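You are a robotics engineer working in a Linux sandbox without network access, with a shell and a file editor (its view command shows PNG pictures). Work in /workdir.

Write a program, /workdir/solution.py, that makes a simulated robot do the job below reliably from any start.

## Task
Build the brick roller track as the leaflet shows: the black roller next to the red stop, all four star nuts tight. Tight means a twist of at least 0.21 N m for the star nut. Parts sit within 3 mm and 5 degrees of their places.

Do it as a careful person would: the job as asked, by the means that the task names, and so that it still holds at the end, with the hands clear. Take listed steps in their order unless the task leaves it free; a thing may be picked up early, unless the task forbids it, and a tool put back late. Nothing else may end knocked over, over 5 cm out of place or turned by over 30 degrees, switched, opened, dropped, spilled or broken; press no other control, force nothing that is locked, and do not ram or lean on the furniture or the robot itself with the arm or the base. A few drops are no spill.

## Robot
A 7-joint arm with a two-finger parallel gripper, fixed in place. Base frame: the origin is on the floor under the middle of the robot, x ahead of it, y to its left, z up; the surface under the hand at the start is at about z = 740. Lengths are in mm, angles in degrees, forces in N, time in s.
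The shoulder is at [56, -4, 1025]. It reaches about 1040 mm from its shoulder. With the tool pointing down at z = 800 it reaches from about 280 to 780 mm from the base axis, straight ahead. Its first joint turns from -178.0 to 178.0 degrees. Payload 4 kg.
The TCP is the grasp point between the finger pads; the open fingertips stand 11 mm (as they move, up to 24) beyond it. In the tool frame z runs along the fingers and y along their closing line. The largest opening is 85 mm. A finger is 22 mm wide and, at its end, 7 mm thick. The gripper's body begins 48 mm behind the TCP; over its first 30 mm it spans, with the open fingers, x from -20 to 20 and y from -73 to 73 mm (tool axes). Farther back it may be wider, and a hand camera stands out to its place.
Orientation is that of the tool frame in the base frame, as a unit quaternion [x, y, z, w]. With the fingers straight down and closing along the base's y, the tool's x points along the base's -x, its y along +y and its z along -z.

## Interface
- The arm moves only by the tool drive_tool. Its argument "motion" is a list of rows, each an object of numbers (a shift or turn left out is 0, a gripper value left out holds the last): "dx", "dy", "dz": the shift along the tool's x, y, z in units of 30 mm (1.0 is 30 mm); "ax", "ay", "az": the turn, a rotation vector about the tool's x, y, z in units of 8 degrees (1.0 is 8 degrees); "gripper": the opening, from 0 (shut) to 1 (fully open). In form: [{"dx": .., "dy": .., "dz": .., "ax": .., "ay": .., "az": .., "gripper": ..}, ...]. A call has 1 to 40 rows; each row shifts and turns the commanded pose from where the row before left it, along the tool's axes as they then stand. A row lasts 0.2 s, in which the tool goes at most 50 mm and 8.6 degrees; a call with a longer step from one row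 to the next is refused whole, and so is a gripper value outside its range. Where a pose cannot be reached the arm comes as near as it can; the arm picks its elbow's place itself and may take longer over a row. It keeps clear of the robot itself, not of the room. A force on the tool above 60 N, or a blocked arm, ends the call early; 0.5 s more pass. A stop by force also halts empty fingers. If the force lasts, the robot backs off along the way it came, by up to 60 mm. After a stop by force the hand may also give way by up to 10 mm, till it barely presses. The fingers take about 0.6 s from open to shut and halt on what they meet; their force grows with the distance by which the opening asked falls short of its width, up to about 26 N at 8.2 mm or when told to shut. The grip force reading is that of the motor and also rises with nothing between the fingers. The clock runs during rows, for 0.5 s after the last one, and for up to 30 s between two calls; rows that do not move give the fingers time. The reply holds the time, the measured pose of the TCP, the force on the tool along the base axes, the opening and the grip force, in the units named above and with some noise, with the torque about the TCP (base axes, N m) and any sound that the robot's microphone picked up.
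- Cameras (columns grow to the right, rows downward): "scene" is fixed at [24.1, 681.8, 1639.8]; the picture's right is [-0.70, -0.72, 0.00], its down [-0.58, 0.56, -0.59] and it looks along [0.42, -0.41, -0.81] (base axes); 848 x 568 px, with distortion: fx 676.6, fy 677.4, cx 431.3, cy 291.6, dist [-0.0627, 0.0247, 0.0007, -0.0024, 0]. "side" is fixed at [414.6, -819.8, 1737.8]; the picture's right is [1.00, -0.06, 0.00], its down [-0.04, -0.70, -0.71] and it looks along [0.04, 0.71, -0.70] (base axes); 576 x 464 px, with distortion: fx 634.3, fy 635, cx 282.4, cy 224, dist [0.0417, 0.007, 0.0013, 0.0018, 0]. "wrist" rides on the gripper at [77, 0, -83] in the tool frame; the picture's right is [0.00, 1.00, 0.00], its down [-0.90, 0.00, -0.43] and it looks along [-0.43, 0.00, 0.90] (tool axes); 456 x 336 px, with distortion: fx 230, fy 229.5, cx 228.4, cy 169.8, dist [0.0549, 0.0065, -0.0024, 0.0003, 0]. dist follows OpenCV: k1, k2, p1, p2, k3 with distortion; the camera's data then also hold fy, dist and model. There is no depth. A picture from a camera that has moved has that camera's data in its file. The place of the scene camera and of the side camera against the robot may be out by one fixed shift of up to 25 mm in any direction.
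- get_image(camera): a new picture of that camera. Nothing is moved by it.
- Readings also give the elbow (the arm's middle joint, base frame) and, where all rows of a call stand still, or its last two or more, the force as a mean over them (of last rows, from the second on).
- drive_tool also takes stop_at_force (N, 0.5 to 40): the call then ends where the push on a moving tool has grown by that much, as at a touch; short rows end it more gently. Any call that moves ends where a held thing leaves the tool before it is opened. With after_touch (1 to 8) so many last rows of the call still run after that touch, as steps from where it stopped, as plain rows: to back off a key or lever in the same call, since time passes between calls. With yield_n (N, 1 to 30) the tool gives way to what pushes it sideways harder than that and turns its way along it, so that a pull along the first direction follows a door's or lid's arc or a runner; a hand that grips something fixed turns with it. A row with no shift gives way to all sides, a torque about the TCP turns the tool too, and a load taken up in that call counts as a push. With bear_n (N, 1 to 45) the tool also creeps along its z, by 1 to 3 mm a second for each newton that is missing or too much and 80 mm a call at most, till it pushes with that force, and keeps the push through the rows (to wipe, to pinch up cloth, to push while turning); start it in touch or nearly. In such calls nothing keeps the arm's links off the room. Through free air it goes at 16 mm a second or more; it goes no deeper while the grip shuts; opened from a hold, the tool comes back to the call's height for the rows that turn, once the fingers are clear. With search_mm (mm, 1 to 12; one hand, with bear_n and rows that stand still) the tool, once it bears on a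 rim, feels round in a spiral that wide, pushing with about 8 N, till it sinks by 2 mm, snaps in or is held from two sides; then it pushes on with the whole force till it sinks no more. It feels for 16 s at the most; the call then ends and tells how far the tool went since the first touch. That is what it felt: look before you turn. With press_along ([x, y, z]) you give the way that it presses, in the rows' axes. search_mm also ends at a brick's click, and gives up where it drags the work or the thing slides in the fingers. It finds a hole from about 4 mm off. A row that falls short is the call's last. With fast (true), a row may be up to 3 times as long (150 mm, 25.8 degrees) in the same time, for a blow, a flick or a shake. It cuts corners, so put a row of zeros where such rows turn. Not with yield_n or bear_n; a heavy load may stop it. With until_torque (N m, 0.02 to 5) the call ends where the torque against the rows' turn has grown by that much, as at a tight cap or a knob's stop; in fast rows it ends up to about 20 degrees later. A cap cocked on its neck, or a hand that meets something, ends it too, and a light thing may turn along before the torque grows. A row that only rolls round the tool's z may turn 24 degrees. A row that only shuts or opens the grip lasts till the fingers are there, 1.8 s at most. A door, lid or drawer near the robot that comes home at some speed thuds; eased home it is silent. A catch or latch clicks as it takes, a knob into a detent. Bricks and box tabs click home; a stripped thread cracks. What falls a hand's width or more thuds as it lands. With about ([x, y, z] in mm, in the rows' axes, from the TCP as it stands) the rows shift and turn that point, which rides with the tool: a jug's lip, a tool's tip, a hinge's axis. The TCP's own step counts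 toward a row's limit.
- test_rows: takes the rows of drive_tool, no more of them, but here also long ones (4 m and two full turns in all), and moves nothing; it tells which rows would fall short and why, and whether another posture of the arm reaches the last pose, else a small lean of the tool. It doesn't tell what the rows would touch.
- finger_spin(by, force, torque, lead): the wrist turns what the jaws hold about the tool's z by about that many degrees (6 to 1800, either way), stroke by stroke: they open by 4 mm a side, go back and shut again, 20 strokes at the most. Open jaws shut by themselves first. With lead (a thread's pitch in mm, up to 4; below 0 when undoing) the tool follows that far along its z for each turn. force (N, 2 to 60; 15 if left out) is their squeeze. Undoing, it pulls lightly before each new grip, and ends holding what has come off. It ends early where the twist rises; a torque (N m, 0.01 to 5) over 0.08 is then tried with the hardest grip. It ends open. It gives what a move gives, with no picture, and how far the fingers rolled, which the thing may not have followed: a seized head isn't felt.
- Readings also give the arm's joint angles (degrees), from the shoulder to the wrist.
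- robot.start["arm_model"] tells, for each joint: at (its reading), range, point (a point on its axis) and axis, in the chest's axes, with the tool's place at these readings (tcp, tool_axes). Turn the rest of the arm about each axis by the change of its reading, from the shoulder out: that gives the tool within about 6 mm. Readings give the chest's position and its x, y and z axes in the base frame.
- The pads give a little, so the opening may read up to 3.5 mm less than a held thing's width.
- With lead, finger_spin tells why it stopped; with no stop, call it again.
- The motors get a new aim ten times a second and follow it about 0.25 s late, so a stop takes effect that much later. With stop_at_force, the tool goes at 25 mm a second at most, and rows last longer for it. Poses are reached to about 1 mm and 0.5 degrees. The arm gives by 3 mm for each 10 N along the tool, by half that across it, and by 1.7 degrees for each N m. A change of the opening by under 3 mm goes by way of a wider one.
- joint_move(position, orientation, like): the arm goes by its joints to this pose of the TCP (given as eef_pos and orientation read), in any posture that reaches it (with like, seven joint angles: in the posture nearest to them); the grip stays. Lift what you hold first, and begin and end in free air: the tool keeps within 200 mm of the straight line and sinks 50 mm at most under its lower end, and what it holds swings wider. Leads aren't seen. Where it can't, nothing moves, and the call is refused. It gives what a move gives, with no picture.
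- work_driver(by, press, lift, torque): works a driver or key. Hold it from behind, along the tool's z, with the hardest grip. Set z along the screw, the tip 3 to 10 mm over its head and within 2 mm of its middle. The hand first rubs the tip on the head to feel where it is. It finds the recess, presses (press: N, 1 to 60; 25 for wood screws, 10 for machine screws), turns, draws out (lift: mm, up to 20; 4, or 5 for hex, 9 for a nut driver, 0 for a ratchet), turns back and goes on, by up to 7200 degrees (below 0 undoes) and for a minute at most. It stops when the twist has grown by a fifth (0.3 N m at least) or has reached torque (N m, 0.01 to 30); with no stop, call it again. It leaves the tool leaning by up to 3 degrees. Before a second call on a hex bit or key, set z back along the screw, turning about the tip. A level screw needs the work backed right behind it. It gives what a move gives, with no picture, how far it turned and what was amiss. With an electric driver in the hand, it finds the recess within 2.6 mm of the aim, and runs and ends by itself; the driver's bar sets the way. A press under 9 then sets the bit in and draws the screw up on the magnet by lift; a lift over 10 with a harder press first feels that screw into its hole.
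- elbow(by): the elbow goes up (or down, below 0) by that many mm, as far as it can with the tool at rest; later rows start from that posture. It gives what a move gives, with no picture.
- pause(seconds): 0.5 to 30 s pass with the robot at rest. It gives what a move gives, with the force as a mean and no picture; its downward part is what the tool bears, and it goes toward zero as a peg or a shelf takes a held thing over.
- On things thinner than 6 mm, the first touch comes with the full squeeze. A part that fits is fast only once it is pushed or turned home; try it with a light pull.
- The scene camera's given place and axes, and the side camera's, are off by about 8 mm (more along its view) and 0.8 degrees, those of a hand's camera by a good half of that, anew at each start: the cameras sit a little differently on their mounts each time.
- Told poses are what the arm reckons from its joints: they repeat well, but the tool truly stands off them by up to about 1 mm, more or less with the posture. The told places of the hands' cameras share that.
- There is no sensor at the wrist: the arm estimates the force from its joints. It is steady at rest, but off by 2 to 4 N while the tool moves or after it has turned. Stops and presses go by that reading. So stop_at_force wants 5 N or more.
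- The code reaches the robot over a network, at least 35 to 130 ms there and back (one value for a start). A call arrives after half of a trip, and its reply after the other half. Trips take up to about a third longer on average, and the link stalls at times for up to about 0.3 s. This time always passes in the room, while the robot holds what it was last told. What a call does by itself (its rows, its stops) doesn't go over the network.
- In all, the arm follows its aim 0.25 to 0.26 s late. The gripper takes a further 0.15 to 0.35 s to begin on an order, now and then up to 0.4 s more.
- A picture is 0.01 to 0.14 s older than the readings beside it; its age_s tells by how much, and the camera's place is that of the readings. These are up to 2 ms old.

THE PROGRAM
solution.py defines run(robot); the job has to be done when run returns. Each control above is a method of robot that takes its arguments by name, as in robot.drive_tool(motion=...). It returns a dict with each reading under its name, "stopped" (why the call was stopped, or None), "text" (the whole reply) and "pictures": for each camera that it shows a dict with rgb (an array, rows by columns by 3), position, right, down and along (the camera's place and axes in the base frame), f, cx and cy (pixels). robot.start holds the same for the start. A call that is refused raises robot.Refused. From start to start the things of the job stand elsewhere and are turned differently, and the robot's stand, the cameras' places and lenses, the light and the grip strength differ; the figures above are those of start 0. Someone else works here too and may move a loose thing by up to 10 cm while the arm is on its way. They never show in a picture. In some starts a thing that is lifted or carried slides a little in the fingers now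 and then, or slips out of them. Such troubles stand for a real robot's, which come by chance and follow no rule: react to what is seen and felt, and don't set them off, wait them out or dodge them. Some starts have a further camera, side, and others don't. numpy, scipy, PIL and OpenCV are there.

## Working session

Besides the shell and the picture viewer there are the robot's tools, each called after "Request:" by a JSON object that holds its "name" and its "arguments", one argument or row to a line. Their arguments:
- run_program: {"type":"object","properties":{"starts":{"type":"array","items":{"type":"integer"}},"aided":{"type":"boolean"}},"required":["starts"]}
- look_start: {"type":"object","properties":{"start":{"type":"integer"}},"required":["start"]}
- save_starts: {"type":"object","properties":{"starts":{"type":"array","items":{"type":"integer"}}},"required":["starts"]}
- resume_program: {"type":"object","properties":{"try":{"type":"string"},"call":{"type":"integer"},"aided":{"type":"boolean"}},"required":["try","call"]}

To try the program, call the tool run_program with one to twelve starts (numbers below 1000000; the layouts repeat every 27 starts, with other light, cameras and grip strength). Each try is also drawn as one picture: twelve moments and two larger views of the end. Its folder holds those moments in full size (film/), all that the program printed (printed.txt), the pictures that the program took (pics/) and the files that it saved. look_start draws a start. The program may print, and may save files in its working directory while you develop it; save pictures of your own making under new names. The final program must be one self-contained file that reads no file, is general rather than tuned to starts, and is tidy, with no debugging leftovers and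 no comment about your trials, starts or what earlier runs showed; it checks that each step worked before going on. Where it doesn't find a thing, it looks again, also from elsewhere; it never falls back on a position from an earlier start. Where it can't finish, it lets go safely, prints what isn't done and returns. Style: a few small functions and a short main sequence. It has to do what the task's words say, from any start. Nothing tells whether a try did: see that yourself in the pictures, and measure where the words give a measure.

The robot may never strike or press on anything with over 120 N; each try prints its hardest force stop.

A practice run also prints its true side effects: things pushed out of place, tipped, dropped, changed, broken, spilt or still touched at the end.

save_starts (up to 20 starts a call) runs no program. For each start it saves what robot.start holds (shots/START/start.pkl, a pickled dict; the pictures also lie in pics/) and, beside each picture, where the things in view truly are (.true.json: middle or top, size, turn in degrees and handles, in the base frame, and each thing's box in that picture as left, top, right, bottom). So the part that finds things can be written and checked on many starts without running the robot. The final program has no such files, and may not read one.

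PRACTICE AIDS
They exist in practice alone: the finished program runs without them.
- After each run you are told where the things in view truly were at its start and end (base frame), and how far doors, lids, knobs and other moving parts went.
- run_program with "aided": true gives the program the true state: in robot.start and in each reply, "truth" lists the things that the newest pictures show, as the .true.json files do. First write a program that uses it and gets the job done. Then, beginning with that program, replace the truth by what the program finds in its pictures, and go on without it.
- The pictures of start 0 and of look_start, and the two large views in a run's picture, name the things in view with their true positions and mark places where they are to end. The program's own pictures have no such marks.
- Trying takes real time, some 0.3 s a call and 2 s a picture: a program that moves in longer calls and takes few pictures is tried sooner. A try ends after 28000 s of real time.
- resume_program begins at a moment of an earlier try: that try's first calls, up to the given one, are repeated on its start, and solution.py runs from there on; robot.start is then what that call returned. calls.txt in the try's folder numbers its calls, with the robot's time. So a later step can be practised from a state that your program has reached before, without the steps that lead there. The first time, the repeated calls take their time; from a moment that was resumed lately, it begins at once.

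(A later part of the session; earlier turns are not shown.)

```bash
cd /workdir; cat src/p1_geometry.py src/p2_vision.py
```

```text
"""Builds the brick roller track with the wrist camera alone.

Poses are 4 x 4 matrices in the base frame, in mm and degrees. A part's frame lies in its
middle, with x along its length and z up as it sits in the finished track.
"""
from collections import namedtuple
from contextlib import suppress
from dataclasses import dataclass
from functools import cached_property, lru_cache
from itertools import chain, islice, product
from random import random

import cv2
import numpy as np
from numpy.linalg import inv, norm
from scipy.spatial.transform import Rotation

TABLE = 740.0
ALONG, ACROSS, UP = np.eye(3)


class Trouble(Exception):
    """A step did not work."""


# ------------------------------------------------------------------ poses and solids

def frame(at=(0, 0, 0), turn=(0, 0, 0)):
    pose = np.eye(4)
    pose[:3, :3] = Rotation.from_rotvec(turn, degrees=True).as_matrix()
    pose[:3, 3] = at
    return pose


def twist(pose):
    """The shift and the rotation vector of a pose, as six numbers."""
    return np.r_[pose[:3, 3], Rotation.from_matrix(pose[:3, :3]).as_rotvec(degrees=True)]


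def apply(pose, points):
    return np.asarray(points, float) @ pose[:3, :3].T + pose[:3, 3]


def raised(pose, height):
    return frame((0, 0, height)) @ pose


def apart(a, b):
    return norm(a[:3, 3] - b[:3, 3])


def unit(vectors):
    return vectors / (norm(vectors, axis=-1, keepdims=True) + 1e-9)


def polar(radius, angle):
    return np.stack([radius * np.cos(np.radians(angle)), radius * np.sin(np.radians(angle))], -1)


Solid = namedtuple("Solid", "pose half radius")  # a box whose edges along z may be rounded


def box(at, size, radius=0, turn=(0, 0, 0)):
    return Solid(frame(at, turn), np.array(size) / 2, radius)


def moved(pose, solids):
    return [s._replace(pose=pose @ s.pose) for s in solids]


def corners(solid):
    return apply(solid.pose, np.array(list(product((-1, 1), repeat=3))) * solid.half)


def distance(solid, points):
    """How far the points are outside the solid; below zero inside it."""
    q = np.abs((points - solid.pose[:3, 3]) @ solid.pose[:3, :3]) - solid.half
    u, v = q[..., 0] + solid.radius, q[..., 1] + solid.radius
    flat = np.hypot(np.maximum(u, 0), np.maximum(v, 0)) + np.minimum(np.maximum(u, v), 0)
    return np.maximum(flat - solid.radius, q[..., 2])


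def skin(solids, step):
    """Points spread over the surfaces of the solids."""
    cloud = []
    for s in solids:
        axes = [np.linspace(-h, h, int(2 * h / step) + 2) for h in s.half]
        p = np.stack(np.meshgrid(*axes), -1).reshape(-1, 3)
        p = p[(np.abs(p) > s.half - 1e-6).any(1)]
        core = np.clip(p[:, :2], s.radius - s.half[:2], s.half[:2] - s.radius)
        out = p[:, :2] - core
        p[:, :2] = core + unit(out) * np.minimum(norm(out, axis=1, keepdims=True), s.radius)
        cloud.append(apply(s.pose, p))
    return np.vstack(cloud)


def clearance(solids, points):
    """The least distance of the points from the solids, up to 30 mm."""
    low, high = points.min(0) - 30, points.max(0) + 30
    least = 30.0
    for s in solids:
        span = np.abs(s.pose[:3, :3]) @ s.half
        if (s.pose[:3, 3] + span > low).all() and (s.pose[:3, 3] - span < high).all():
            least = min(least, distance(s, points).min())
    return least


def in_sight(eye, points, solids):
    """Which of the points no solid hides from the eye."""
    seen = np.ones(len(points), bool)
    points = points + 3 * unit(eye - points)
    for s in solids:
        near, far = ((p - s.pose[:3, 3]) @ s.pose[:3, :3] for p in (points, eye))
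        cuts = [(side * (s.half + 1) - near) / (far - near + 1e-9) for side in (1, -1)]
        seen &= np.maximum(np.minimum(*cuts).max(1), 0) > np.minimum(np.maximum(*cuts).min(1), 1)
    return seen


# ------------------------------------------------------------------ the parts

def prism_edges(polygon, height, pose=np.eye(4), step=5):
    """Points on a prism's edges, each with the edge's direction and its two faces' normals."""
    a = np.c_[polygon, np.zeros(len(polygon))]
    along = np.roll(a, -1, 0) - a
    out = unit(np.cross(along, UP))
    edges = []
    for i in range(len(a)):
        for k in shares(norm(along[i]), step):
            edges += [(a[i] + k * along[i] + side * height / 2 * UP, unit(along[i]), out[i], side * UP)
                      for side in (1, -1)]
        edges += [(a[i] + (k - 0.5) * height * UP, UP, out[i], out[i - 1]) for k in shares(height, step)]
    edges = np.array(edges) @ pose[:3, :3].T
    edges[:, 0] += pose[:3, 3]
    return edges


def shares(length, step):
    count = max(1, round(length / step))
    return (np.arange(count) + 0.5) / count


def ring_edges(centres, radius, light_inside=False):
    """Points on circles that lie in level faces, with direction, bright side and face normal."""
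    edges = []
    for centre, angle in product(centres, range(0, 360, 15)):
        out = np.r_[polar(1, angle), 0]
        edges.append((centre + radius * out, np.cross((0, 0, 1), out),
                      -out if light_inside else out, (0, 0, np.sign(centre[2]))))
    return np.array(edges).reshape(-1, 4, 3)


def rectangle(length, width):
    return np.array([(1, -1), (1, 1), (-1, 1), (-1, -1)]) * (length / 2, width / 2)


def circle(radius):
    return polar(radius, np.arange(0, 360, 15))


def hole_pair(offset, height, radius):
    return ring_edges(list(product((offset, -offset), (0,), (height / 2, -height / 2))), radius)


@dataclass(eq=False)
class Kind:
    name: str
    count: int
    size: tuple
    colour: str
    outline: np.ndarray
    marks: np.ndarray  # edges between light and dark: holes, and the mouths of slots
    solids: list
    ups: tuple = (UP, ACROSS)  # the directions in it that can point up when it lies on the table

    @cached_property
    def points(self):
        return skin(self.solids, 8)

    @property
    def ends(self):
        """Two points near its ends, or twice its middle if it is round."""
        return np.outer((1, -1), ALONG) * (self.size[0] / 2 - 15) * (self.size[0] > 40)


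def plain_kind(name, count, size, colour, marks):
    return Kind(name, count, size, colour, prism_edges(rectangle(*size[:2]), size[2]), marks,
                [box((0, 0, 0), size)])


SLOTS = (104, 52, 0, -52, -104)
STUDS = [(135, -62), (-135, 62), (-135, -62), (135, 62)]
STUD_TOP = 99
PIN_LINE = 142
NO_MARKS = ring_edges([], 0)

BED = plain_kind("track bed", 1, (330, 150, 8), "grey", NO_MARKS)
BED.solids += [box((x, y, STUD_TOP / 2), (8, 8, STUD_TOP), 4) for x, y in STUDS]
BED.solids += [box((PIN_LINE, y, 12), (6, 6, 24), 3) for y in (26, -26)]
KEEPER = plain_kind("keeper bar", 2, (300, 16, 10), "grey", hole_pair(135, 10, 4.5))
RAIL = plain_kind("guide rail", 2, (300, 18, 14), "yellow", hole_pair(135, 14, 4.5))
STOP = plain_kind("end stop", 1, (84, 16, 70), "red", hole_pair(26, 70, 3.5))
PLATE = plain_kind("side plate", 2, (300, 16, 40), "blue", hole_pair(135, 40, 4.5))
NOTCH = [(6.5, 20), (4.5, 16), (4.5, 6), (-4.5, 6), (-4.5, 16), (-6.5, 20)]
PLATE.outline = prism_edges([(150, -20), (150, 20), *[(s + x, z) for s in SLOTS for x, z in NOTCH],
                             (-150, 20), (-150, -20)], 16, frame(turn=(90, 0, 0)))
PLATE.outline = PLATE.outline[(np.abs(PLATE.outline[:, 0, 1]) > 7.9) | (np.abs(PLATE.outline[:, 0, 0]) > 140)]
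PLATE.marks = np.vstack([PLATE.marks, [((s + 6.5 * side, y, 20), (0, 1, 0), (side, 0, 0), (-0.9 * side, 0, 0.4))
                                       for s, side, y in product(SLOTS, (1, -1), range(-5, 6, 2))]])
ROLLER = Kind("roller", 5, (100, 32, 32), "grey", prism_edges(circle(16), 100, frame(turn=(0, 90, 0))),
              NO_MARKS, [box((0, 0, 0), (32, 32, 100), 16, (0, 90, 0)),
                         box((0, 0, 0), (8, 8, 134), 4, (0, 90, 0))])
FACES = [(0, 0, 10), (0, 0, -10)]
SPACER = Kind("spacer", 4, (18, 18, 20), "white", prism_edges(circle(9), 20),
              np.vstack([ring_edges(FACES, 4.4), ring_edges(FACES, 9, True)]),
              [box((0, 0, 0), (18, 18, 20), 9)])
LOBES = np.arange(0, 360, 10)
NUT = Kind("star nut", 4, (32, 32, 19), "grey",
           prism_edges(polar(14.1 + 1.6 * np.cos(np.radians(6 * LOBES)), LOBES), 9, frame((0, 0, 5))),
           ring_edges([(0, 0, 9.5)], 4.7), [box((0, 0, 5), (32, 32, 9), 16), box((0, 0, 0), (16, 16, 19), 8)])
PLATE.ups, ROLLER.ups, NUT.ups = (UP, ACROSS, -UP), (UP,), (UP, np.array([0, 0.87, 0.49]), -UP, ACROSS)
KINDS = (PLATE, RAIL, STOP, KEEPER, ROLLER, SPACER, NUT)

SEATS = {PLATE: [frame((0, y, 24)) for y in (-62, 62)],  # in the bed's frame, in the order of work
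         STOP: [frame((PIN_LINE, 0, 39), (0, 0, 90))],
         ROLLER: [frame((x, 0, 34), (0, 0, 90)) for x in SLOTS],
         KEEPER: [frame((0, y, 49)) for y in (-62, 62)],
         SPACER: [frame((*stud, 64)) for stud in STUDS],
         RAIL: [frame((0, y, 81)) for y in (-62, 62)],
         NUT: [frame((*stud, 104.5)) for stud in STUDS]}  # on the start of the thread


def lying(kind, up, at=(0, 0), yaw=0):
    """The pose of a part that rests on the table with this of its directions pointing up."""
    pitch, roll = np.degrees([-np.arcsin(up[0]), np.arctan2(up[1], up[2])])
    return (frame((*at, TABLE - (kind.points @ up).min()), (0, 0, yaw))
            @ frame(turn=(0, pitch, 0)) @ frame(turn=(roll, 0, 0)))


@dataclass(eq=False)
class Thing:
    kind: Kind
    pose: np.ndarray
    black: bool = False
    astray: bool = False  # found again after it was lost

    @property
    def solids(self):
        return moved(self.pose, self.kind.solids)


def solids_of(things):
    return [solid for thing in things for solid in thing.solids]


def shift(things, motion):
    for thing in things:
        thing.pose = motion @ thing.pose


# ------------------------------------------------------------------ the hand's shape

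OPEN = 85
BODY = [box((0, 0, -101), (80, 80, 78), 40), box((0, 0, -250), (94, 94, 220), 47),
        box((65, 0, -165), (42, 92, 42)), box((85, 0, -96), (40, 30, 40)), box((-47, 0, -102), (26, 36, 36))]


def fingertip(opening):
    """How far the fingertips stand beyond the TCP."""
    return np.sqrt(57 ** 2 - (opening / 2 - 6) ** 2) - 33


def fingers(opening):
    tip, gap = fingertip(opening), opening / 2
    links = 62 + opening / 7
    spans = [(11, gap, gap + 8, tip - 15, tip), (11, gap, gap + 14, tip - 38, tip - 15),
             (14, gap, gap + 32, tip - 58, tip - 38), (20, gap, (gap + 36 + links) / 2, -50, tip - 58),
             (20, 0, links, -95, -50)]
    return [box((0, side * (y0 + y1) / 2, (z0 + z1) / 2), (2 * x, y1 - y0, z1 - z0))
            for (x, y0, y1, z0, z1), side in product(spans, (1, -1))]


@lru_cache(None)
def hand_points(opening):
    return np.vstack([skin(fingers(opening), 5), skin(BODY, 12)])


# ------------------------------------------------------------------ pictures

def log_colour(rgb):
    """The logarithms of red to green and of blue to green."""
    log = np.log(rgb + 6)
    return log[..., ::2] - log[..., 1:2]


def ramp(values, low, high):
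    return np.clip((values - low) / (high - low), 0, 1).astype(np.float32)


def tool_pose(reading):
    return frame(reading["eef_pos"], Rotation.from_quat(reading["orientation"]).as_rotvec(degrees=True))


class Camera:
    """What is known of the wrist camera: its seat on the hand and the wood's colour in it."""

    def __init__(self, start):
        picture = start["pictures"]["wrist"]
        axes = Rotation.from_matrix(np.transpose([picture[k] for k in ("right", "down", "along")]))
        self.mount = inv(tool_pose(start)) @ frame(picture["position"], axes.as_rotvec(degrees=True))
        self.wood = None

    def learn_wood(self, views):
        """Takes the wood's colour from the warmer half of what lies on the table's level ahead."""
        ahead = np.dstack([*np.meshgrid(np.linspace(480, 780, 40), np.linspace(-250, 650, 90)), np.full((90, 40), TABLE)])
        colours = np.vstack([sample(log_colour(v.rgb), v.pixels(ahead))[sample(v.clear, v.pixels(ahead)) > 0.9]
                             for v in views])
        warmth = colours[:, 0] - colours[:, 1]
        self.wood = np.median(colours[warmth > np.percentile(warmth, 40)], 0)


class View:
    """A wrist picture with the hand's pose; a close one is of a part in the hand."""

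    def __init__(self, camera, picture, hand, opening, close=False):
        self.camera, self.picture, self.hand, self.close = camera, picture, hand, close
        self.rgb, self.maps = np.float32(picture["rgb"]), {}
        self.clear = np.pad(np.ones(np.subtract(self.rgb.shape[:2], 6), np.float32), 3)  # where no finger is
        for solid in moved(hand, fingers(opening)):
            outline = self.pixels(corners(solid._replace(half=solid.half + 2)))
            cv2.fillConvexPoly(self.clear, cv2.convexHull(outline.round().astype(np.int32)), 0)

    @property
    def pose(self):
        return self.hand @ self.camera.mount

    def pixels(self, points):
        q, lens = apply(inv(self.pose), points), self.picture
        x, y = (np.clip(q[..., i] / np.maximum(q[..., 2], 1), -3, 3) for i in (0, 1))
        k1, k2, p1, p2, _ = lens["dist"]
        r2 = x * x + y * y
        scale = 1 + k1 * r2 + k2 * r2 * r2
        return np.stack([lens["f"] * (x * scale + 2 * p1 * x * y + p2 * (r2 + 2 * x * x)) + lens["cx"],
                         lens["fy"] * (y * scale + 2 * p2 * x * y + p1 * (r2 + 2 * y * y)) + lens["cy"]], -1)

    def colour(self, name):
        """How much each pixel is of that colour, from 0 to 1; "light" is plain brightness."""
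        if not self.maps:
            tint = log_colour(self.rgb) - self.camera.wood
            wooden = tint[norm(tint, axis=-1) < 0.1]
            red, blue = np.moveaxis(tint - (np.median(wooden, 0) if len(wooden) > 5000 else 0), -1, 0)
            cool = 3 * blue - 1.9 * red
            green = self.rgb[..., 1].astype(np.uint8)
            light = np.float32((green + 6.0) / (cv2.medianBlur(green, 71) + 6.0))
            grey = np.minimum(ramp(cool, 0.1, 0.85), ramp(cool, 1.8, 1.25))
            self.maps = dict(blue=ramp(cool, 1.0, 2.0), yellow=ramp(cool, -0.4, -1.4), red=ramp(red, 0.12, 0.42),
                             grey=grey, white=ramp(light, 0.9, 1.6) * ramp(grey, 0, 0.4),
                             wood=ramp(np.hypot(red, blue), 0.16, 0.06), light=light)
        return self.maps[name]


def sample(image, pixels):
    pixels = pixels.astype(np.float32)
    return cv2.remap(image, pixels[..., 0], pixels[..., 1], cv2.INTER_LINEAR)


# ------------------------------------------------------------------ fitting a part to pictures

def edges_in_sight(view, thing, others):
    """Of the outline and of the marks: the points, their directions and the way their map falls, and that map."""
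    eye = apply(inv(thing.pose), view.pose[:3, 3])
    others = moved(inv(thing.pose), others)
    points, along, first, second = thing.kind.outline.transpose(1, 0, 2)
    rim = ((eye - points) * first).sum(1) * ((eye - points) * second).sum(1) < 0
    yield np.stack([points, along, first + second])[:, rim & in_sight(eye, points, others)], thing.kind.colour
    points, along, bright, face = thing.kind.marks.transpose(1, 0, 2)
    facing = (unit(eye - points) * face).sum(1) > 0.35
    yield np.stack([points, along, -bright])[:, facing & in_sight(eye, points, others)], "light"


def find_edges(view, pose, edges, colour, reach):
    """Rows of: model point, pixels per mm across the edge, offset of the edge seen, placed by colour."""
    points = apply(pose, edges[0])
    pixels = view.pixels(points)
    slope = np.stack([view.pixels(points + step) - pixels for step in np.eye(3) / 10], -1) * 10
    tangent, outward = (np.einsum("nij,nj->ni", slope, v @ pose[:3, :3].T) for v in edges[1:])
    across = unit(tangent[:, ::-1] * (1, -1))
    across *= np.sign((across * outward).sum(1, keepdims=True))
    steps = np.arange(-reach - 1.5, reach + 1.6, 0.5)
    line = pixels[:, None] + steps[:, None] * across[:, None]
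    steps = steps[2:-2]

    def falls(image):
        profile = sum(sample(image, line + k * unit(tangent)[:, None]) for k in (-1, 0, 1)) / 3
        return profile[:, :-4] - profile[:, 4:]

    def centre(weight):
        return (weight * steps).sum(1) / (weight.sum(1) + 1e-9)

    fall = np.maximum(falls(view.colour(colour)), 0)
    peak = steps[np.argmax(fall * np.exp(-0.5 * (steps / reach) ** 2), 1)]
    weight = fall ** 2 * (np.abs(steps - peak[:, None]) < 1.6)
    offset = centre(weight)
    for _ in range(3 * view.close):  # where nothing crowds an edge, the plain picture places it best
        offset = centre((falls(view.rgb) ** 2).sum(-1) * np.exp(-0.5 * ((steps - offset[:, None]) / 1.5) ** 2))
    offset[(weight.max(1) < 0.15 ** 2) | (np.abs(peak) > reach)] = np.nan
    seen = sample(view.clear, line)[:, len(steps) // 2 - 1:len(steps) // 2 + 6].min(1) > 0.9
    by_colour = np.full(len(points), colour != "light" and not view.close)
    return np.c_[points, np.einsum("ni,nij->nj", across, slope), offset, by_colour][seen]


def motion_slopes(edges, pivot):
    """How the edges' pixels move with small shifts and turns about the pivot's axes."""
    slope, arm = edges[:, 3:6] @ pivot[:3, :3], apply(inv(pivot), edges[:, :3])
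    return np.c_[slope, np.radians(np.cross(arm, slope))]


def edges_found(view, thing, groups, reach):
    return np.vstack([np.zeros((0, 8))] + [find_edges(view, thing.pose, edges, colour, reach)
                                           for edges, colour in groups if edges.size])


def robust_step(slopes, offsets, reach, done=0):
    """Least squares that outliers do not sway; each unknown is held to about 1 from where it began."""
    step = np.zeros(slopes.shape[1])
    for tolerance in np.geomspace(reach, reach / 4, 8):
        weighted = slopes.T / (1 + ((offsets - slopes @ step) / tolerance) ** 2) ** 2
        step = np.linalg.solve(weighted @ slopes + np.eye(len(step)), weighted @ offsets - done)
    return step


def nudge(thing, pivot, change):
    thing.pose = pivot @ frame(change[:3], change[3:6]) @ inv(pivot) @ thing.pose


LEVEL = (20, 20, 0, 0, 0, 10)
RESTING = (20, 20, 1, 0, 0, 10)
FREE = (20, 20, 20, 20, 20, 20)
BLUR = 0.5  # pixels by which a colour's outline may seem wider or narrower
CAMERA_SLACK = (5, 5, 5, 1, 1, 1)
ARM_SLACK = (0.6, 0.6, 0.6, 0.07, 0.07, 0.07)


def fit(views, thing, slack=LEVEL, reaches=(6, 4, 3, 2, 2), others=(), pivot=None):
    """Moves the thing, as far as its slack about the pivot lets it, onto its edges in the views.

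    Returns the share of edges that agree.
    """
    groups = [list(edges_in_sight(view, thing, others)) for view in views]
    pivot = frame(thing.pose[:3, 3]) if pivot is None else pivot
    slack, done = np.r_[slack, BLUR], np.zeros(7)
    for reach in reaches:
        edges = np.vstack([edges_found(view, thing, group, reach) for view, group in zip(views, groups)])
        found = edges[~np.isnan(edges[:, 6])]
        if len(found) < 10:
            return 0.0
        slopes = np.c_[motion_slopes(found, pivot), found[:, 7]] * slack
        step = robust_step(slopes, found[:, 6], reach, done)
        done[:6] += step[:6]
        nudge(thing, pivot, step * slack)
        pivot = pivot @ frame((step * slack)[:3])
    return float((np.abs(found[:, 6] - slopes @ step) < 1).sum() / len(edges))


def calibrate(views, things):
    """Corrects the camera's seat and the things' places together, allowing for the arm's error in each view."""
    pairs = [(view, thing, list(edges_in_sight(view, thing, solids_of(t for t in things if t is not thing))))
             for view, thing in product(views, things)]
    slack = np.r_[LEVEL, BLUR]
    for reach in (6, 4, 3, 2, 2):
        rows = []
        for view, thing, groups in pairs:
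            found = edges_found(view, thing, groups, reach)
            own = np.c_[motion_slopes(found, frame(thing.pose[:3, 3])), found[:, 7]] * slack
            rows.append(np.c_[found[:, 6], -motion_slopes(found, view.pose) * CAMERA_SLACK,
                              np.kron([t is thing for t in things], own),
                              np.kron([v is view for v in views], motion_slopes(found, view.hand) * ARM_SLACK)])
        rows = np.vstack(rows)
        rows = rows[~np.isnan(rows[:, 0])]
        step = robust_step(rows[:, 1:], rows[:, 0], reach)
        views[0].camera.mount = views[0].camera.mount @ frame(*np.split(step[:6] * CAMERA_SLACK, 2))
        for thing, change in zip(things, step[6:6 + 7 * len(things)].reshape(-1, 7)):
            nudge(thing, frame(thing.pose[:3, 3]), change * slack)


def fit_nut(views, nut, slack=LEVEL):
    """Fits a star nut whose turn is not known."""
    tries = [Thing(NUT, nut.pose @ frame(turn=(0, 0, yaw))) for yaw in (0, 15, 30, 45)]
    scores = [fit(views, thing, slack, (5, 4, 3, 2, 2)) for thing in tries]
    nut.pose = tries[np.argmax(scores)].pose
    return max(scores)


def fit_lie(views, thing, others):
    """Fits a part that may lie on any side or lean on something."""
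    kind, at = thing.kind, thing.pose[:2, 3]
    lift = thing.pose[2, 3] - lying(kind, thing.pose[2, :3])[2, 3]
    yaws = np.degrees(np.arctan2(*thing.pose[1::-1, 0])) + np.arange(0, 360, 180 if kind.size[0] > 40 else 40)
    guesses = [thing.pose] + [raised(lying(kind, up, at, yaw), lift) for up, yaw in product(kind.ups, yaws)]
    tries = []
    for guess in guesses:
        tried = Thing(kind, guess)
        for slack, handicap in ((RESTING, 0), (FREE, 0.1)):
            tries.append((fit(views, tried, slack, (10, 6, 4, 3, 2), others) - handicap, tried.pose))
    agreement, thing.pose = max(tries, key=lambda entry: entry[0])
    return agreement


# ------------------------------------------------------------------ searching the table

CELL = 2.0
LEAFLET_WIDTH = 420
GRID = np.stack(np.meshgrid(np.arange(150, 1150, CELL), np.arange(-700, 1100, CELL), indexing="ij"), -1)


def mosaic(views, colour, height):
    """A top-down map of a colour at this height above the table."""
    points = np.dstack([GRID, np.full(GRID.shape[:2], TABLE + height)])
    total, weights = 0, 1e-6
    for view in views:
        pixels = view.pixels(points)
        weight = sample(view.clear, pixels) * unit(view.pose[:3, 3] - points)[..., 2] ** 8
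        total, weights = total + weight * sample(view.colour(colour), pixels), weights + weight
    return (total / weights).astype(np.float32)


def template(length, width, yaw):
    """Plus over a part's footprint and minus over a band around it."""
    reach = int(np.hypot(length, width) / 2 / CELL) + 8
    cells = np.arange(-reach, reach + 1) * CELL
    points = np.stack(np.meshgrid(cells, cells, [0], indexing="ij"), -1)[:, :, 0]
    outside = distance(box((0, 0, 0), (length, width, 999), width / 2 * (length < 40), (0, 0, yaw)), points)
    inner, band = outside < -1, (outside > 4) & (outside < 13)
    return (inner / inner.sum() - band / band.sum()).astype(np.float32)


def candidates(views, kind, allowed=True, up=UP, lift=0):
    """Places on or over the table where the views show something like this kind in this lie, the likeliest first."""
    length, width, height = np.abs(lying(kind, up)[:3, :3]) @ kind.size
    image = mosaic(views, kind.colour, lift + (height - 3 if length < 40 else height / 2 + 3 * (kind is ROLLER)))
    yaws = np.arange(0, 180, 450 / length) if length > 40 else [0]
    score, turn = np.full(image.shape, -1, np.float32), np.zeros(image.shape)
    for yaw in yaws:
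        response = cv2.filter2D(image, -1, template(length, width, yaw))
        turn[response > score] = yaw
        score = np.maximum(score, response)
    score *= allowed
    for _ in range(40):
        cell = np.unravel_index(score.argmax(), score.shape)
        if score[cell] < 0.25:
            return
        yield float(score[cell]), Thing(kind, raised(lying(kind, up, GRID[cell], turn[cell]), lift))
        around = box((*GRID[cell], TABLE), (length * 1.2 + 16, width * 1.2 + 16, 9), turn=(0, 0, turn[cell]))
        score[distance(around, np.dstack([GRID, GRID[..., 0] * 0 + TABLE])) < 0] = -1


def run_of(flags, start):
    """The first and last index of the run of true flags around the start, bridging small gaps."""
    flags = cv2.morphologyEx(flags.astype(np.uint8)[None], cv2.MORPH_CLOSE, np.ones((1, 15)))[0]
    gaps = np.r_[-1, np.flatnonzero(flags == 0), len(flags)]
    return gaps[gaps < start].max() + 1, gaps[gaps > start].min() - 1


def find_room(views, bed):
    """The table's top, and as solids the wall behind it and the leaflet that stands behind the bed."""
    wood = mosaic(views, "wood", 0)
    xs, ys = GRID[:, 0, 0], GRID[0, :, 1]
    x, y = bed.pose[:2, 3]
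    row, column = np.searchsorted(xs, x), np.searchsorted(ys, y)
    beside = (np.abs(ys - y) > 300) & (np.abs(ys - y) < 520)
    front, back = xs[list(run_of(np.percentile(wood[:, beside], 65, axis=1) > 0.5, row))]
    share = np.percentile(wood[(xs > front + 10) & (xs < back - 10)], 75, axis=0)
    right, left = ys[list(run_of((share > 0.5) | (np.abs(ys - y) < 400), column))]
    fall = -np.gradient(np.median(wood[:, np.abs(ys - y) < 120], 1))
    foot = xs[np.argmax(fall * (xs > x + 70) * (xs < x + 160))]
    paper = 0.5 - wood[(xs > foot + 3) & (xs < foot + 15)].mean(0)
    pattern = np.pad(np.ones(int(LEAFLET_WIDTH / CELL)), 6, constant_values=-3)
    match = np.where(np.abs(ys - y) < 250, np.convolve(paper, pattern, "same"), -np.inf)
    leaflet = frame((foot, ys[match.argmax()], TABLE), (0, 16, 0))
    top = box(((front + back) / 2, (right + left) / 2, TABLE - 25), (back - front, left - right, 50))
    wall = box((back + 50, y, 1300), (100, 3000, 1200))
    hung = box((back - 25, y, 1500), (50, 3000, 880))  # room for whatever stands out from the wall
    return top, [*moved(leaflet, [box((15, 0, 150), (30, LEAFLET_WIDTH + 6, 310))]), wall, hung]
```

```bash
cd /workdir; cat src/p3_arm.py src/p4_plan.py
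```

```text
# ------------------------------------------------------------------ the arm

SHOULDER = np.array([60.0, 0, 1025])
UPPER_ARM, FOREARM, HAND_LENGTH, REACH = 421, 314, 309.5, 729


def hand_at(at, yaw, tilt=0):
    """Fingers down; at yaw 0 the camera is on the -x side, and a positive tilt raises it."""
    return frame(at, (0, 0, yaw)) @ frame(turn=(0, 180 + tilt, 0))


def bearing(point):
    return np.degrees(np.arctan2(point[1] - SHOULDER[1], point[0] - SHOULDER[0]))


def wrist_of(hand):
    return hand[:3, 3] - HAND_LENGTH * hand[:3, 2]


def heading(hand):
    """The yaw of the closing line, counted so that turning to it never crosses the wrist's stop."""
    outward = bearing(wrist_of(hand))
    return outward + (np.degrees(np.arctan2(-hand[0, 1], hand[1, 1])) - outward) % 360 - 360


def roll_of(hand):
    """How far the wrist is rolled from where the camera faces outward."""
    return abs(heading(hand) + 180 - bearing(wrist_of(hand)))


def in_reach(hand, margin=0):
    """Whether the arm gets there with its elbow up and its wrist bent downward and in range."""
    line = wrist_of(hand) - SHOULDER
    span = norm(line)
    if not 290 + margin < span < REACH - margin or norm(line[:2]) < 150:
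        return False
    line /= span
    along = (span ** 2 + UPPER_ARM ** 2 - FOREARM ** 2) / (2 * span)
    forearm = unit((span - along) * line - np.sqrt(UPPER_ARM ** 2 - along ** 2) * unit(UP - line[2] * line))
    bend = np.degrees(np.arccos(forearm @ hand[:3, 2]))
    downward = np.cross(forearm, hand[:3, 2]) @ unit(np.cross(UP, line)) > margin / 40
    return downward and bend < 114 - margin and roll_of(hand) < 160 - 2 * margin


def path(start, goal, step=45, long_way=False):
    """Poses a row apart along the straight line; long_way turns the way the wrist's stop allows."""
    spin = heading(goal) - heading(start) if long_way else 0
    rest = twist(inv(frame(turn=(0, 0, spin)) @ start) @ goal)[3:]
    count = int(max(apart(start, goal) / step, (abs(spin) + norm(rest)) / 8)) + 1
    poses = []
    for k in np.arange(1, count + 1) / count:
        poses.append(frame(turn=(0, 0, spin * k)) @ start @ frame(turn=rest * k))
        poses[-1][:3, 3] = start[:3, 3] * (1 - k) + goal[:3, 3] * k
    return poses


def rows_for(start, moves):
    """The rows for these poses and openings of the fingers, and the pose at their end."""
    rows = []
    for move in moves:
        if np.isscalar(move):
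            rows.append({"gripper": min(move / OPEN, 1.0)})
        else:
            step = twist(inv(start) @ move) / (30, 30, 30, 8, 8, 8)
            rows.append(dict(zip(("dx", "dy", "dz", "ax", "ay", "az"), step.tolist())))
            start = move
    return rows, start


class Arm:
    """Moves by poses in the base frame. The aim is the pose last commanded; a load pushes the tool off it."""

    def __init__(self, robot):
        self.robot, self.reading = robot, robot.start
        self.camera = Camera(robot.start)
        self.aim = self.pose
        self.load = self.hold = None  # the thing in the hand, and its pose in the tool's frame

    @property
    def pose(self):
        return tool_pose(self.reading)

    @property
    def width(self):
        return self.reading["width"]

    def call(self, control, **arguments):
        try:
            return getattr(self.robot, control)(**arguments)
        except self.robot.Refused as refusal:
            raise Trouble(refusal) from None

    def can_follow(self, poses):
        rows, _ = rows_for(self.aim, poses[::-(len(poses) // 40 + 1)][::-1])
        return "would fall short" not in self.call("test_rows", motion=rows)

    def follow(self, moves, opening=None, rest=0, **options):
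        """Drives through poses and openings of the fingers; false where a stop that was asked for ended it."""
        moves = moves + moves[-1:] * rest
        for first in range(0, len(moves), 40):
            rows, aim = rows_for(self.aim, moves[first:first + 40])
            if opening is not None:
                rows[0]["gripper"] = min(opening / OPEN, 1.0)
            self.reading = self.call("drive_tool", motion=rows, **options)
            stopped, miss = self.reading["stopped"], twist(inv(aim) @ self.pose)
            if stopped or norm(miss[:3]) > 8 + norm(self.reading["wrist_force"]) or norm(miss[3:]) > 6:
                self.aim = self.pose
                if options and stopped and "left the tool" not in stopped:
                    return False
                raise Trouble(stopped or "the arm fell short of its way")
            self.aim = aim
        return True

    def go(self, goal, step=45, **options):
        return self.follow(path(self.aim, goal, step), **options)

    def rise(self, height, step=45, **options):
        return self.go(raised(self.aim, height), step, **options)

    def correct(self, goal, step=45, **options):
        """Moves by as much as the tool is measured to be off the goal."""
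        self.aim = self.pose
        return self.go(goal, step, rest=2, **options)

    def grip(self, opening):
        self.follow([opening])

    def look(self):
        picture = self.call("get_image", camera="wrist")["pictures"]["wrist"]
        return View(self.camera, picture, self.pose, min(self.width, OPEN), close=bool(self.load))

    def pose_at(self, angles):
        """The tool's pose at these joint angles."""
        start, model = self.robot.start, self.robot.start["arm_model"]
        pose = chest = frame(start["chest position"])
        for angle, at, point, axis in zip(angles, model["at"], model["point"], model["axis"]):
            pose = pose @ frame(point, np.multiply(axis, angle - at)) @ frame(np.negative(point))
        return pose @ inv(chest) @ tool_pose(start)

    def move_joints(self, angles):
        pose = self.pose_at(angles)
        self.reading = self.call("joint_move", position=pose[:3, 3].tolist(), like=angles.tolist(),
                                 orientation=Rotation.from_matrix(pose[:3, :3]).as_quat().tolist())
        self.aim = self.pose
        if self.reading["stopped"]:
            raise Trouble(self.reading["stopped"])

    def points(self, opening=0):
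        """Points on the hand and its load, in the tool's frame."""
        points = hand_points(round(min(OPEN, max(self.width, opening))))
        return np.vstack([points, apply(self.hold, self.load.kind.points)]) if self.load else points

# ------------------------------------------------------------------ the bench and ways across it

class Bench:
    """All that is known to stand on the table."""

    def __init__(self, bed, top, room):
        self.bed, self.top, self.room = bed, top, room
        self.loose, self.seated, self.rack = [], [], []
        self.setbacks = 0  # of the step in hand

    def whim(self):
        """A chance cost, so that a choice that keeps failing is not made again and again."""
        return 10 * max(0, self.setbacks - 1) * random()

    @property
    def track(self):
        return [self.bed, *self.seated]

    def parts(self, without=None):
        return solids_of(thing for thing in self.track + self.loose if thing is not without)

    def obstacles(self, without=None):
        return [self.top, *self.room, *self.rack, *self.parts(without)]


def hand_clearance(hand, opening, solids):
    return clearance(solids, apply(hand, hand_points(round(opening))))


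def drawn_in(hand, radius=REACH, always=False):
    """The pose moved level till it is in reach and the wrist no farther out than this, or always just so far."""
    x, y, z = wrist_of(hand) - SHOULDER
    out, radius = np.array([x, y, 0]), min(radius, np.sqrt((REACH - 2) ** 2 - z ** 2))
    return frame(unit(out) * radius - out) @ hand if always or norm(out) > radius else hand


def routes(start, goal, solids, points):
    """Ways up, across and down on which these points of hand and load stay clear, over the studs if they can."""
    room = min(12, *(clearance(solids, apply(pose, points)) - 1 for pose in (start, goal)))
    for level, radius in product((860, 900, 950, 1010, 1060, 825, 790, 0), (None, 560, 440)):
        first, last = (drawn_in(raised(pose, max(0, level - apply(pose, points)[:, 2].min())))
                       for pose in (start, goal))
        stops = [first, last, goal]
        if radius:
            inner = path(drawn_in(first, radius), drawn_in(last, radius), long_way=True)
            stops[1:1] = drawn_in(first, radius), drawn_in(inner[len(inner) // 2], radius, always=True), inner[-1]
        onward = [pose for a, b in zip(stops, stops[1:]) for pose in path(a, b, long_way=True)]
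        poses = path(start, first) + onward
        if all(in_reach(pose) for pose in onward) and all(
                clearance(solids, apply(pose, points)) > room
                for a, b in zip([start, *poses], poses) for pose in path(a, b, 20)):
            yield [b for a, b in zip([start, *poses], poses) if not np.allclose(a, b)] or [goal]


def unwind(arm, solids):
    """Lifts the hand and takes the arm by its joints into the posture of rest, on a clear one of a few ways."""
    with suppress(Trouble):
        arm.go(drawn_in(raised(arm.aim, max(0, 1050 - arm.aim[2, 3]))))
    now, points = np.array(arm.reading["joint angles"]), arm.points()
    rest = np.array([np.clip(bearing(wrist_of(arm.pose)), -20, 50), 20, 0, 90, 0, 60, 0])

    def way(leading, step):
        stops = now, np.where(np.isin(range(1, 8), leading), rest, now), rest
        return [angles for a, b in zip(stops, stops[1:])
                for angles in np.linspace(a, b, int(np.ceil(np.abs(b - a).max() / step)) + 1)[1:]]

    leading = max(([], [5, 6, 7], [4, 5, 6], [1, 2, 3, 4], [2, 4], [2]), key=lambda joints: min(
        [15] + [clearance(solids, apply(arm.pose_at(angles), points)) for angles in way(joints, 5)]))
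    for angles in way(leading, 40):
        arm.move_joints(angles)


def travel(arm, bench, goal, opening=None, onward=()):
    """Takes the hand and its load to the goal by a clear way, into a posture from which it reaches the onward poses."""
    solids, points = bench.obstacles(arm.load), arm.points(opening or 0)
    for unwound in (False, True):
        if unwound:
            unwind(arm, solids)
        arm.aim = arm.pose
        for poses in islice(routes(arm.aim, goal, solids, points), 8):
            if arm.can_follow([*poses, *onward]):
                return arm.follow(poses, opening, rest=2)
    raise Trouble("no clear way for the hand")


# ------------------------------------------------------------------ choosing a grasp

Grasp = namedtuple("Grasp", "cost hand width swing")  # the hand's pose in the part's frame
QUARTER_TURNS = Rotation.create_group("O").as_matrix()
PLAY = 12  # how much wider than a part the fingers open


def turned(rotation):
    pose = np.eye(4)
    pose[:3, :3] = rotation
    return pose


def grip_frames(thing, up):
    """Frames in the part with z toward "up" and y along a possible closing line, with its size in them."""
    kind = thing.kind
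    if kind in (SPACER, NUT) and abs(up[2]) > 0.7:
        flip = frame(turn=(0 if up[2] > 0 else 180, 0, 0))
        return [(flip @ frame(turn=(0, 0, yaw)), kind.size) for yaw in range(0, 360, 15)]
    best = max(rotation[:, 2] @ up for rotation in QUARTER_TURNS)
    frames = [(turned(r), np.abs(r.T @ kind.size)) for r in QUARTER_TURNS if r[:, 2] @ up > best - 1e-6]
    return [(pose, size) for pose, size in frames if size[1] < OPEN - PLAY]


def grasps(thing, up, tilts, swings=(0,)):
    """Grasps from the side "up", with the pads low on the part; a swing is a turn that closing gives it."""
    found = []
    for (pose, (length, width, height)), tilt in product(grip_frames(thing, up), tilts):
        sin, cos = np.sin(np.radians(abs(tilt))), np.cos(np.radians(tilt))
        deepest = 15 if thing.kind is NUT else min(height - 2, 24)
        for shift, depth in product((0, 8, -8, 16, -16, 24) if length > 40 else (0, 4), (deepest, deepest - 4)):
            centre = (-shift, 0, height / 2 - depth + 10 * cos + 11 * sin)
            hand = pose @ hand_at(centre, 0, tilt) @ frame((0, 0, 10 - fingertip(width)))
            x, _, z = apply(inv(hand) @ pose, (15 - length / 2, 0, height / 2))
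            blind = x - 77 > 0.12 * (z + 83)  # the camera would not see the far hole
            cost = (abs(tilt - 10) / 2 + abs(shift) * (0.7 if length > 40 else 8) - 3 * depth
                    + blind * (5 if thing.kind is PLATE else 22))
            found += [Grasp(cost + 3 * abs(swing), hand, width, swing) for swing in swings if depth > 6]
    return sorted(found, key=lambda grasp: grasp.cost)


def hand_for(thing, grasp):
    """The hand's pose and opening for taking the thing where it lies."""
    swung = frame(turn=(0, 0, grasp.swing)) @ thing.pose
    swung[:3, 3] = thing.pose[:3, 3]
    return swung @ grasp.hand, grasp.width + PLAY + abs(grasp.swing)


def hand_fits(hand, opening, solids, lift, room):
    """Whether the hand can come straight down to this pose from that height."""
    return (hand[2, 2] < -0.4 and in_reach(hand, 4) and in_reach(raised(hand, lift), 2)
            and all(hand_clearance(raised(hand, h), opening, solids) > room for h in (0, 12, lift / 2, lift)))


def plan(bench, thing, options, goals, lift):
    """The best of these grasps with which the thing can be taken and put at one of the goals, and that goal."""
    others = bench.obstacles(thing)
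    options = sorted(options, key=lambda grasp: grasp.cost + (roll_of(hand_for(thing, grasp)[0]) / 45) ** 2 + bench.whim())
    for room, grasp in product((1.5, 0.2), options):
        hand, opening = hand_for(thing, grasp)
        if hand_fits(hand, opening, others + thing.solids * (not grasp.swing), LOOK, room) and (
                not grasp.swing or clearance(others[1:], apply(hand @ inv(grasp.hand), thing.kind.points)) > 3):
            for goal in sorted(goals, key=lambda goal: roll_of(goal @ grasp.hand) > 110):
                if hand_fits(goal @ grasp.hand, grasp.width + 8, others, lift, room):
                    return grasp, goal
    return None


def alike(kind, pose):
    """The poses in which a part of this kind sits just as in the given one."""
    spins = range(0, 360, 20 if kind in (SPACER, NUT) else 180)
    rolls = (0, 10, -10, 20, -20, 30, -30) if kind is ROLLER else (0,) if kind in (PLATE, NUT) else (0, 180)
    return [pose @ frame(turn=(0, 0, spin)) @ frame(turn=(roll, 0, 0)) for roll in rolls for spin in spins]


def top_of(thing):
    """The direction in the thing that is to point up in the track."""
    return -UP if thing.pose[2, 2] < 0 and thing.kind not in (PLATE, NUT) else UP


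def upright_grasps(thing, swings=(0,)):
    """The grasps with which the thing can be set down the right way up."""
    return grasps(thing, top_of(thing), range(0, 66, 5), swings)


def free_places(bench, thing, ups):
    """Poses for the thing on the bare table, with one of these of its directions up; near and roomy ones first."""
    others, found = bench.obstacles(thing)[1:], []
    for up, radius, angle, yaw in product(ups, range(360, 700, 60), range(-65, 76, 10), range(15, 360, 30)):
        pose = lying(thing.kind, up, SHOULDER[:2] + polar(radius, angle), angle + yaw)
        placed = apply(pose, thing.kind.points[::5])
        if (np.abs(placed - bench.top.pose[:3, 3]) < bench.top.half - 35)[:, :2].all():
            room = clearance(others, placed)
            if room > 15:
                found.append((abs(radius - 520) / 10 - room + bench.whim(), pose))
    return [pose for _, pose in sorted(found, key=lambda entry: entry[0])]


def handy_places(bench, thing, ups):
    """Free places from where the thing can be taken upright."""
    others, options = bench.obstacles(thing), grasps(thing, top_of(thing), (10, 45))[:12]
    return list(islice((pose for pose in free_places(bench, thing, ups) if any(
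        hand_fits(pose @ g.hand, g.width + PLAY, others + moved(pose, thing.kind.solids), LOOK, 1.5)
        for g in options)), 60))


def better_place(bench, thing):
    """A grasp and a place on the table from where the thing is easier to take, or None.

    A plate or stop that has fallen over is stood on its end. Another such part is turned
    toward upright as far as the hand can, and tips over when it is let go.
    """
    up, top = thing.pose[2, :3], top_of(thing)
    if up @ top > 0.3 or abs(up[0]) > 0.7:
        swings = range(-40, 41, 8) if thing.kind.size[0] > 200 and up @ top > 0.9 else (0,)
        return plan(bench, thing, upright_grasps(thing, swings), handy_places(bench, thing, [top]), 30)
    options = grasps(thing, up, range(-15, 66, 5))
    if thing.kind in (PLATE, STOP):
        return plan(bench, thing, options, handy_places(bench, thing, [ALONG, -ALONG]), 30)
    side, lean = ACROSS * np.copysign(1, up[1]), np.degrees(np.arccos(np.clip(up @ top, -1, 1)))
    for turn, drop in ((75, 0), (65, 0), (70, 10), (55, 15)):
        places = free_places(bench, thing, [polar(1, lean - turn) @ (top, side)])[:36]
        found = plan(bench, thing, options, [raised(place, drop) for place in places], 30)
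        if found:
            return found
    return None
```

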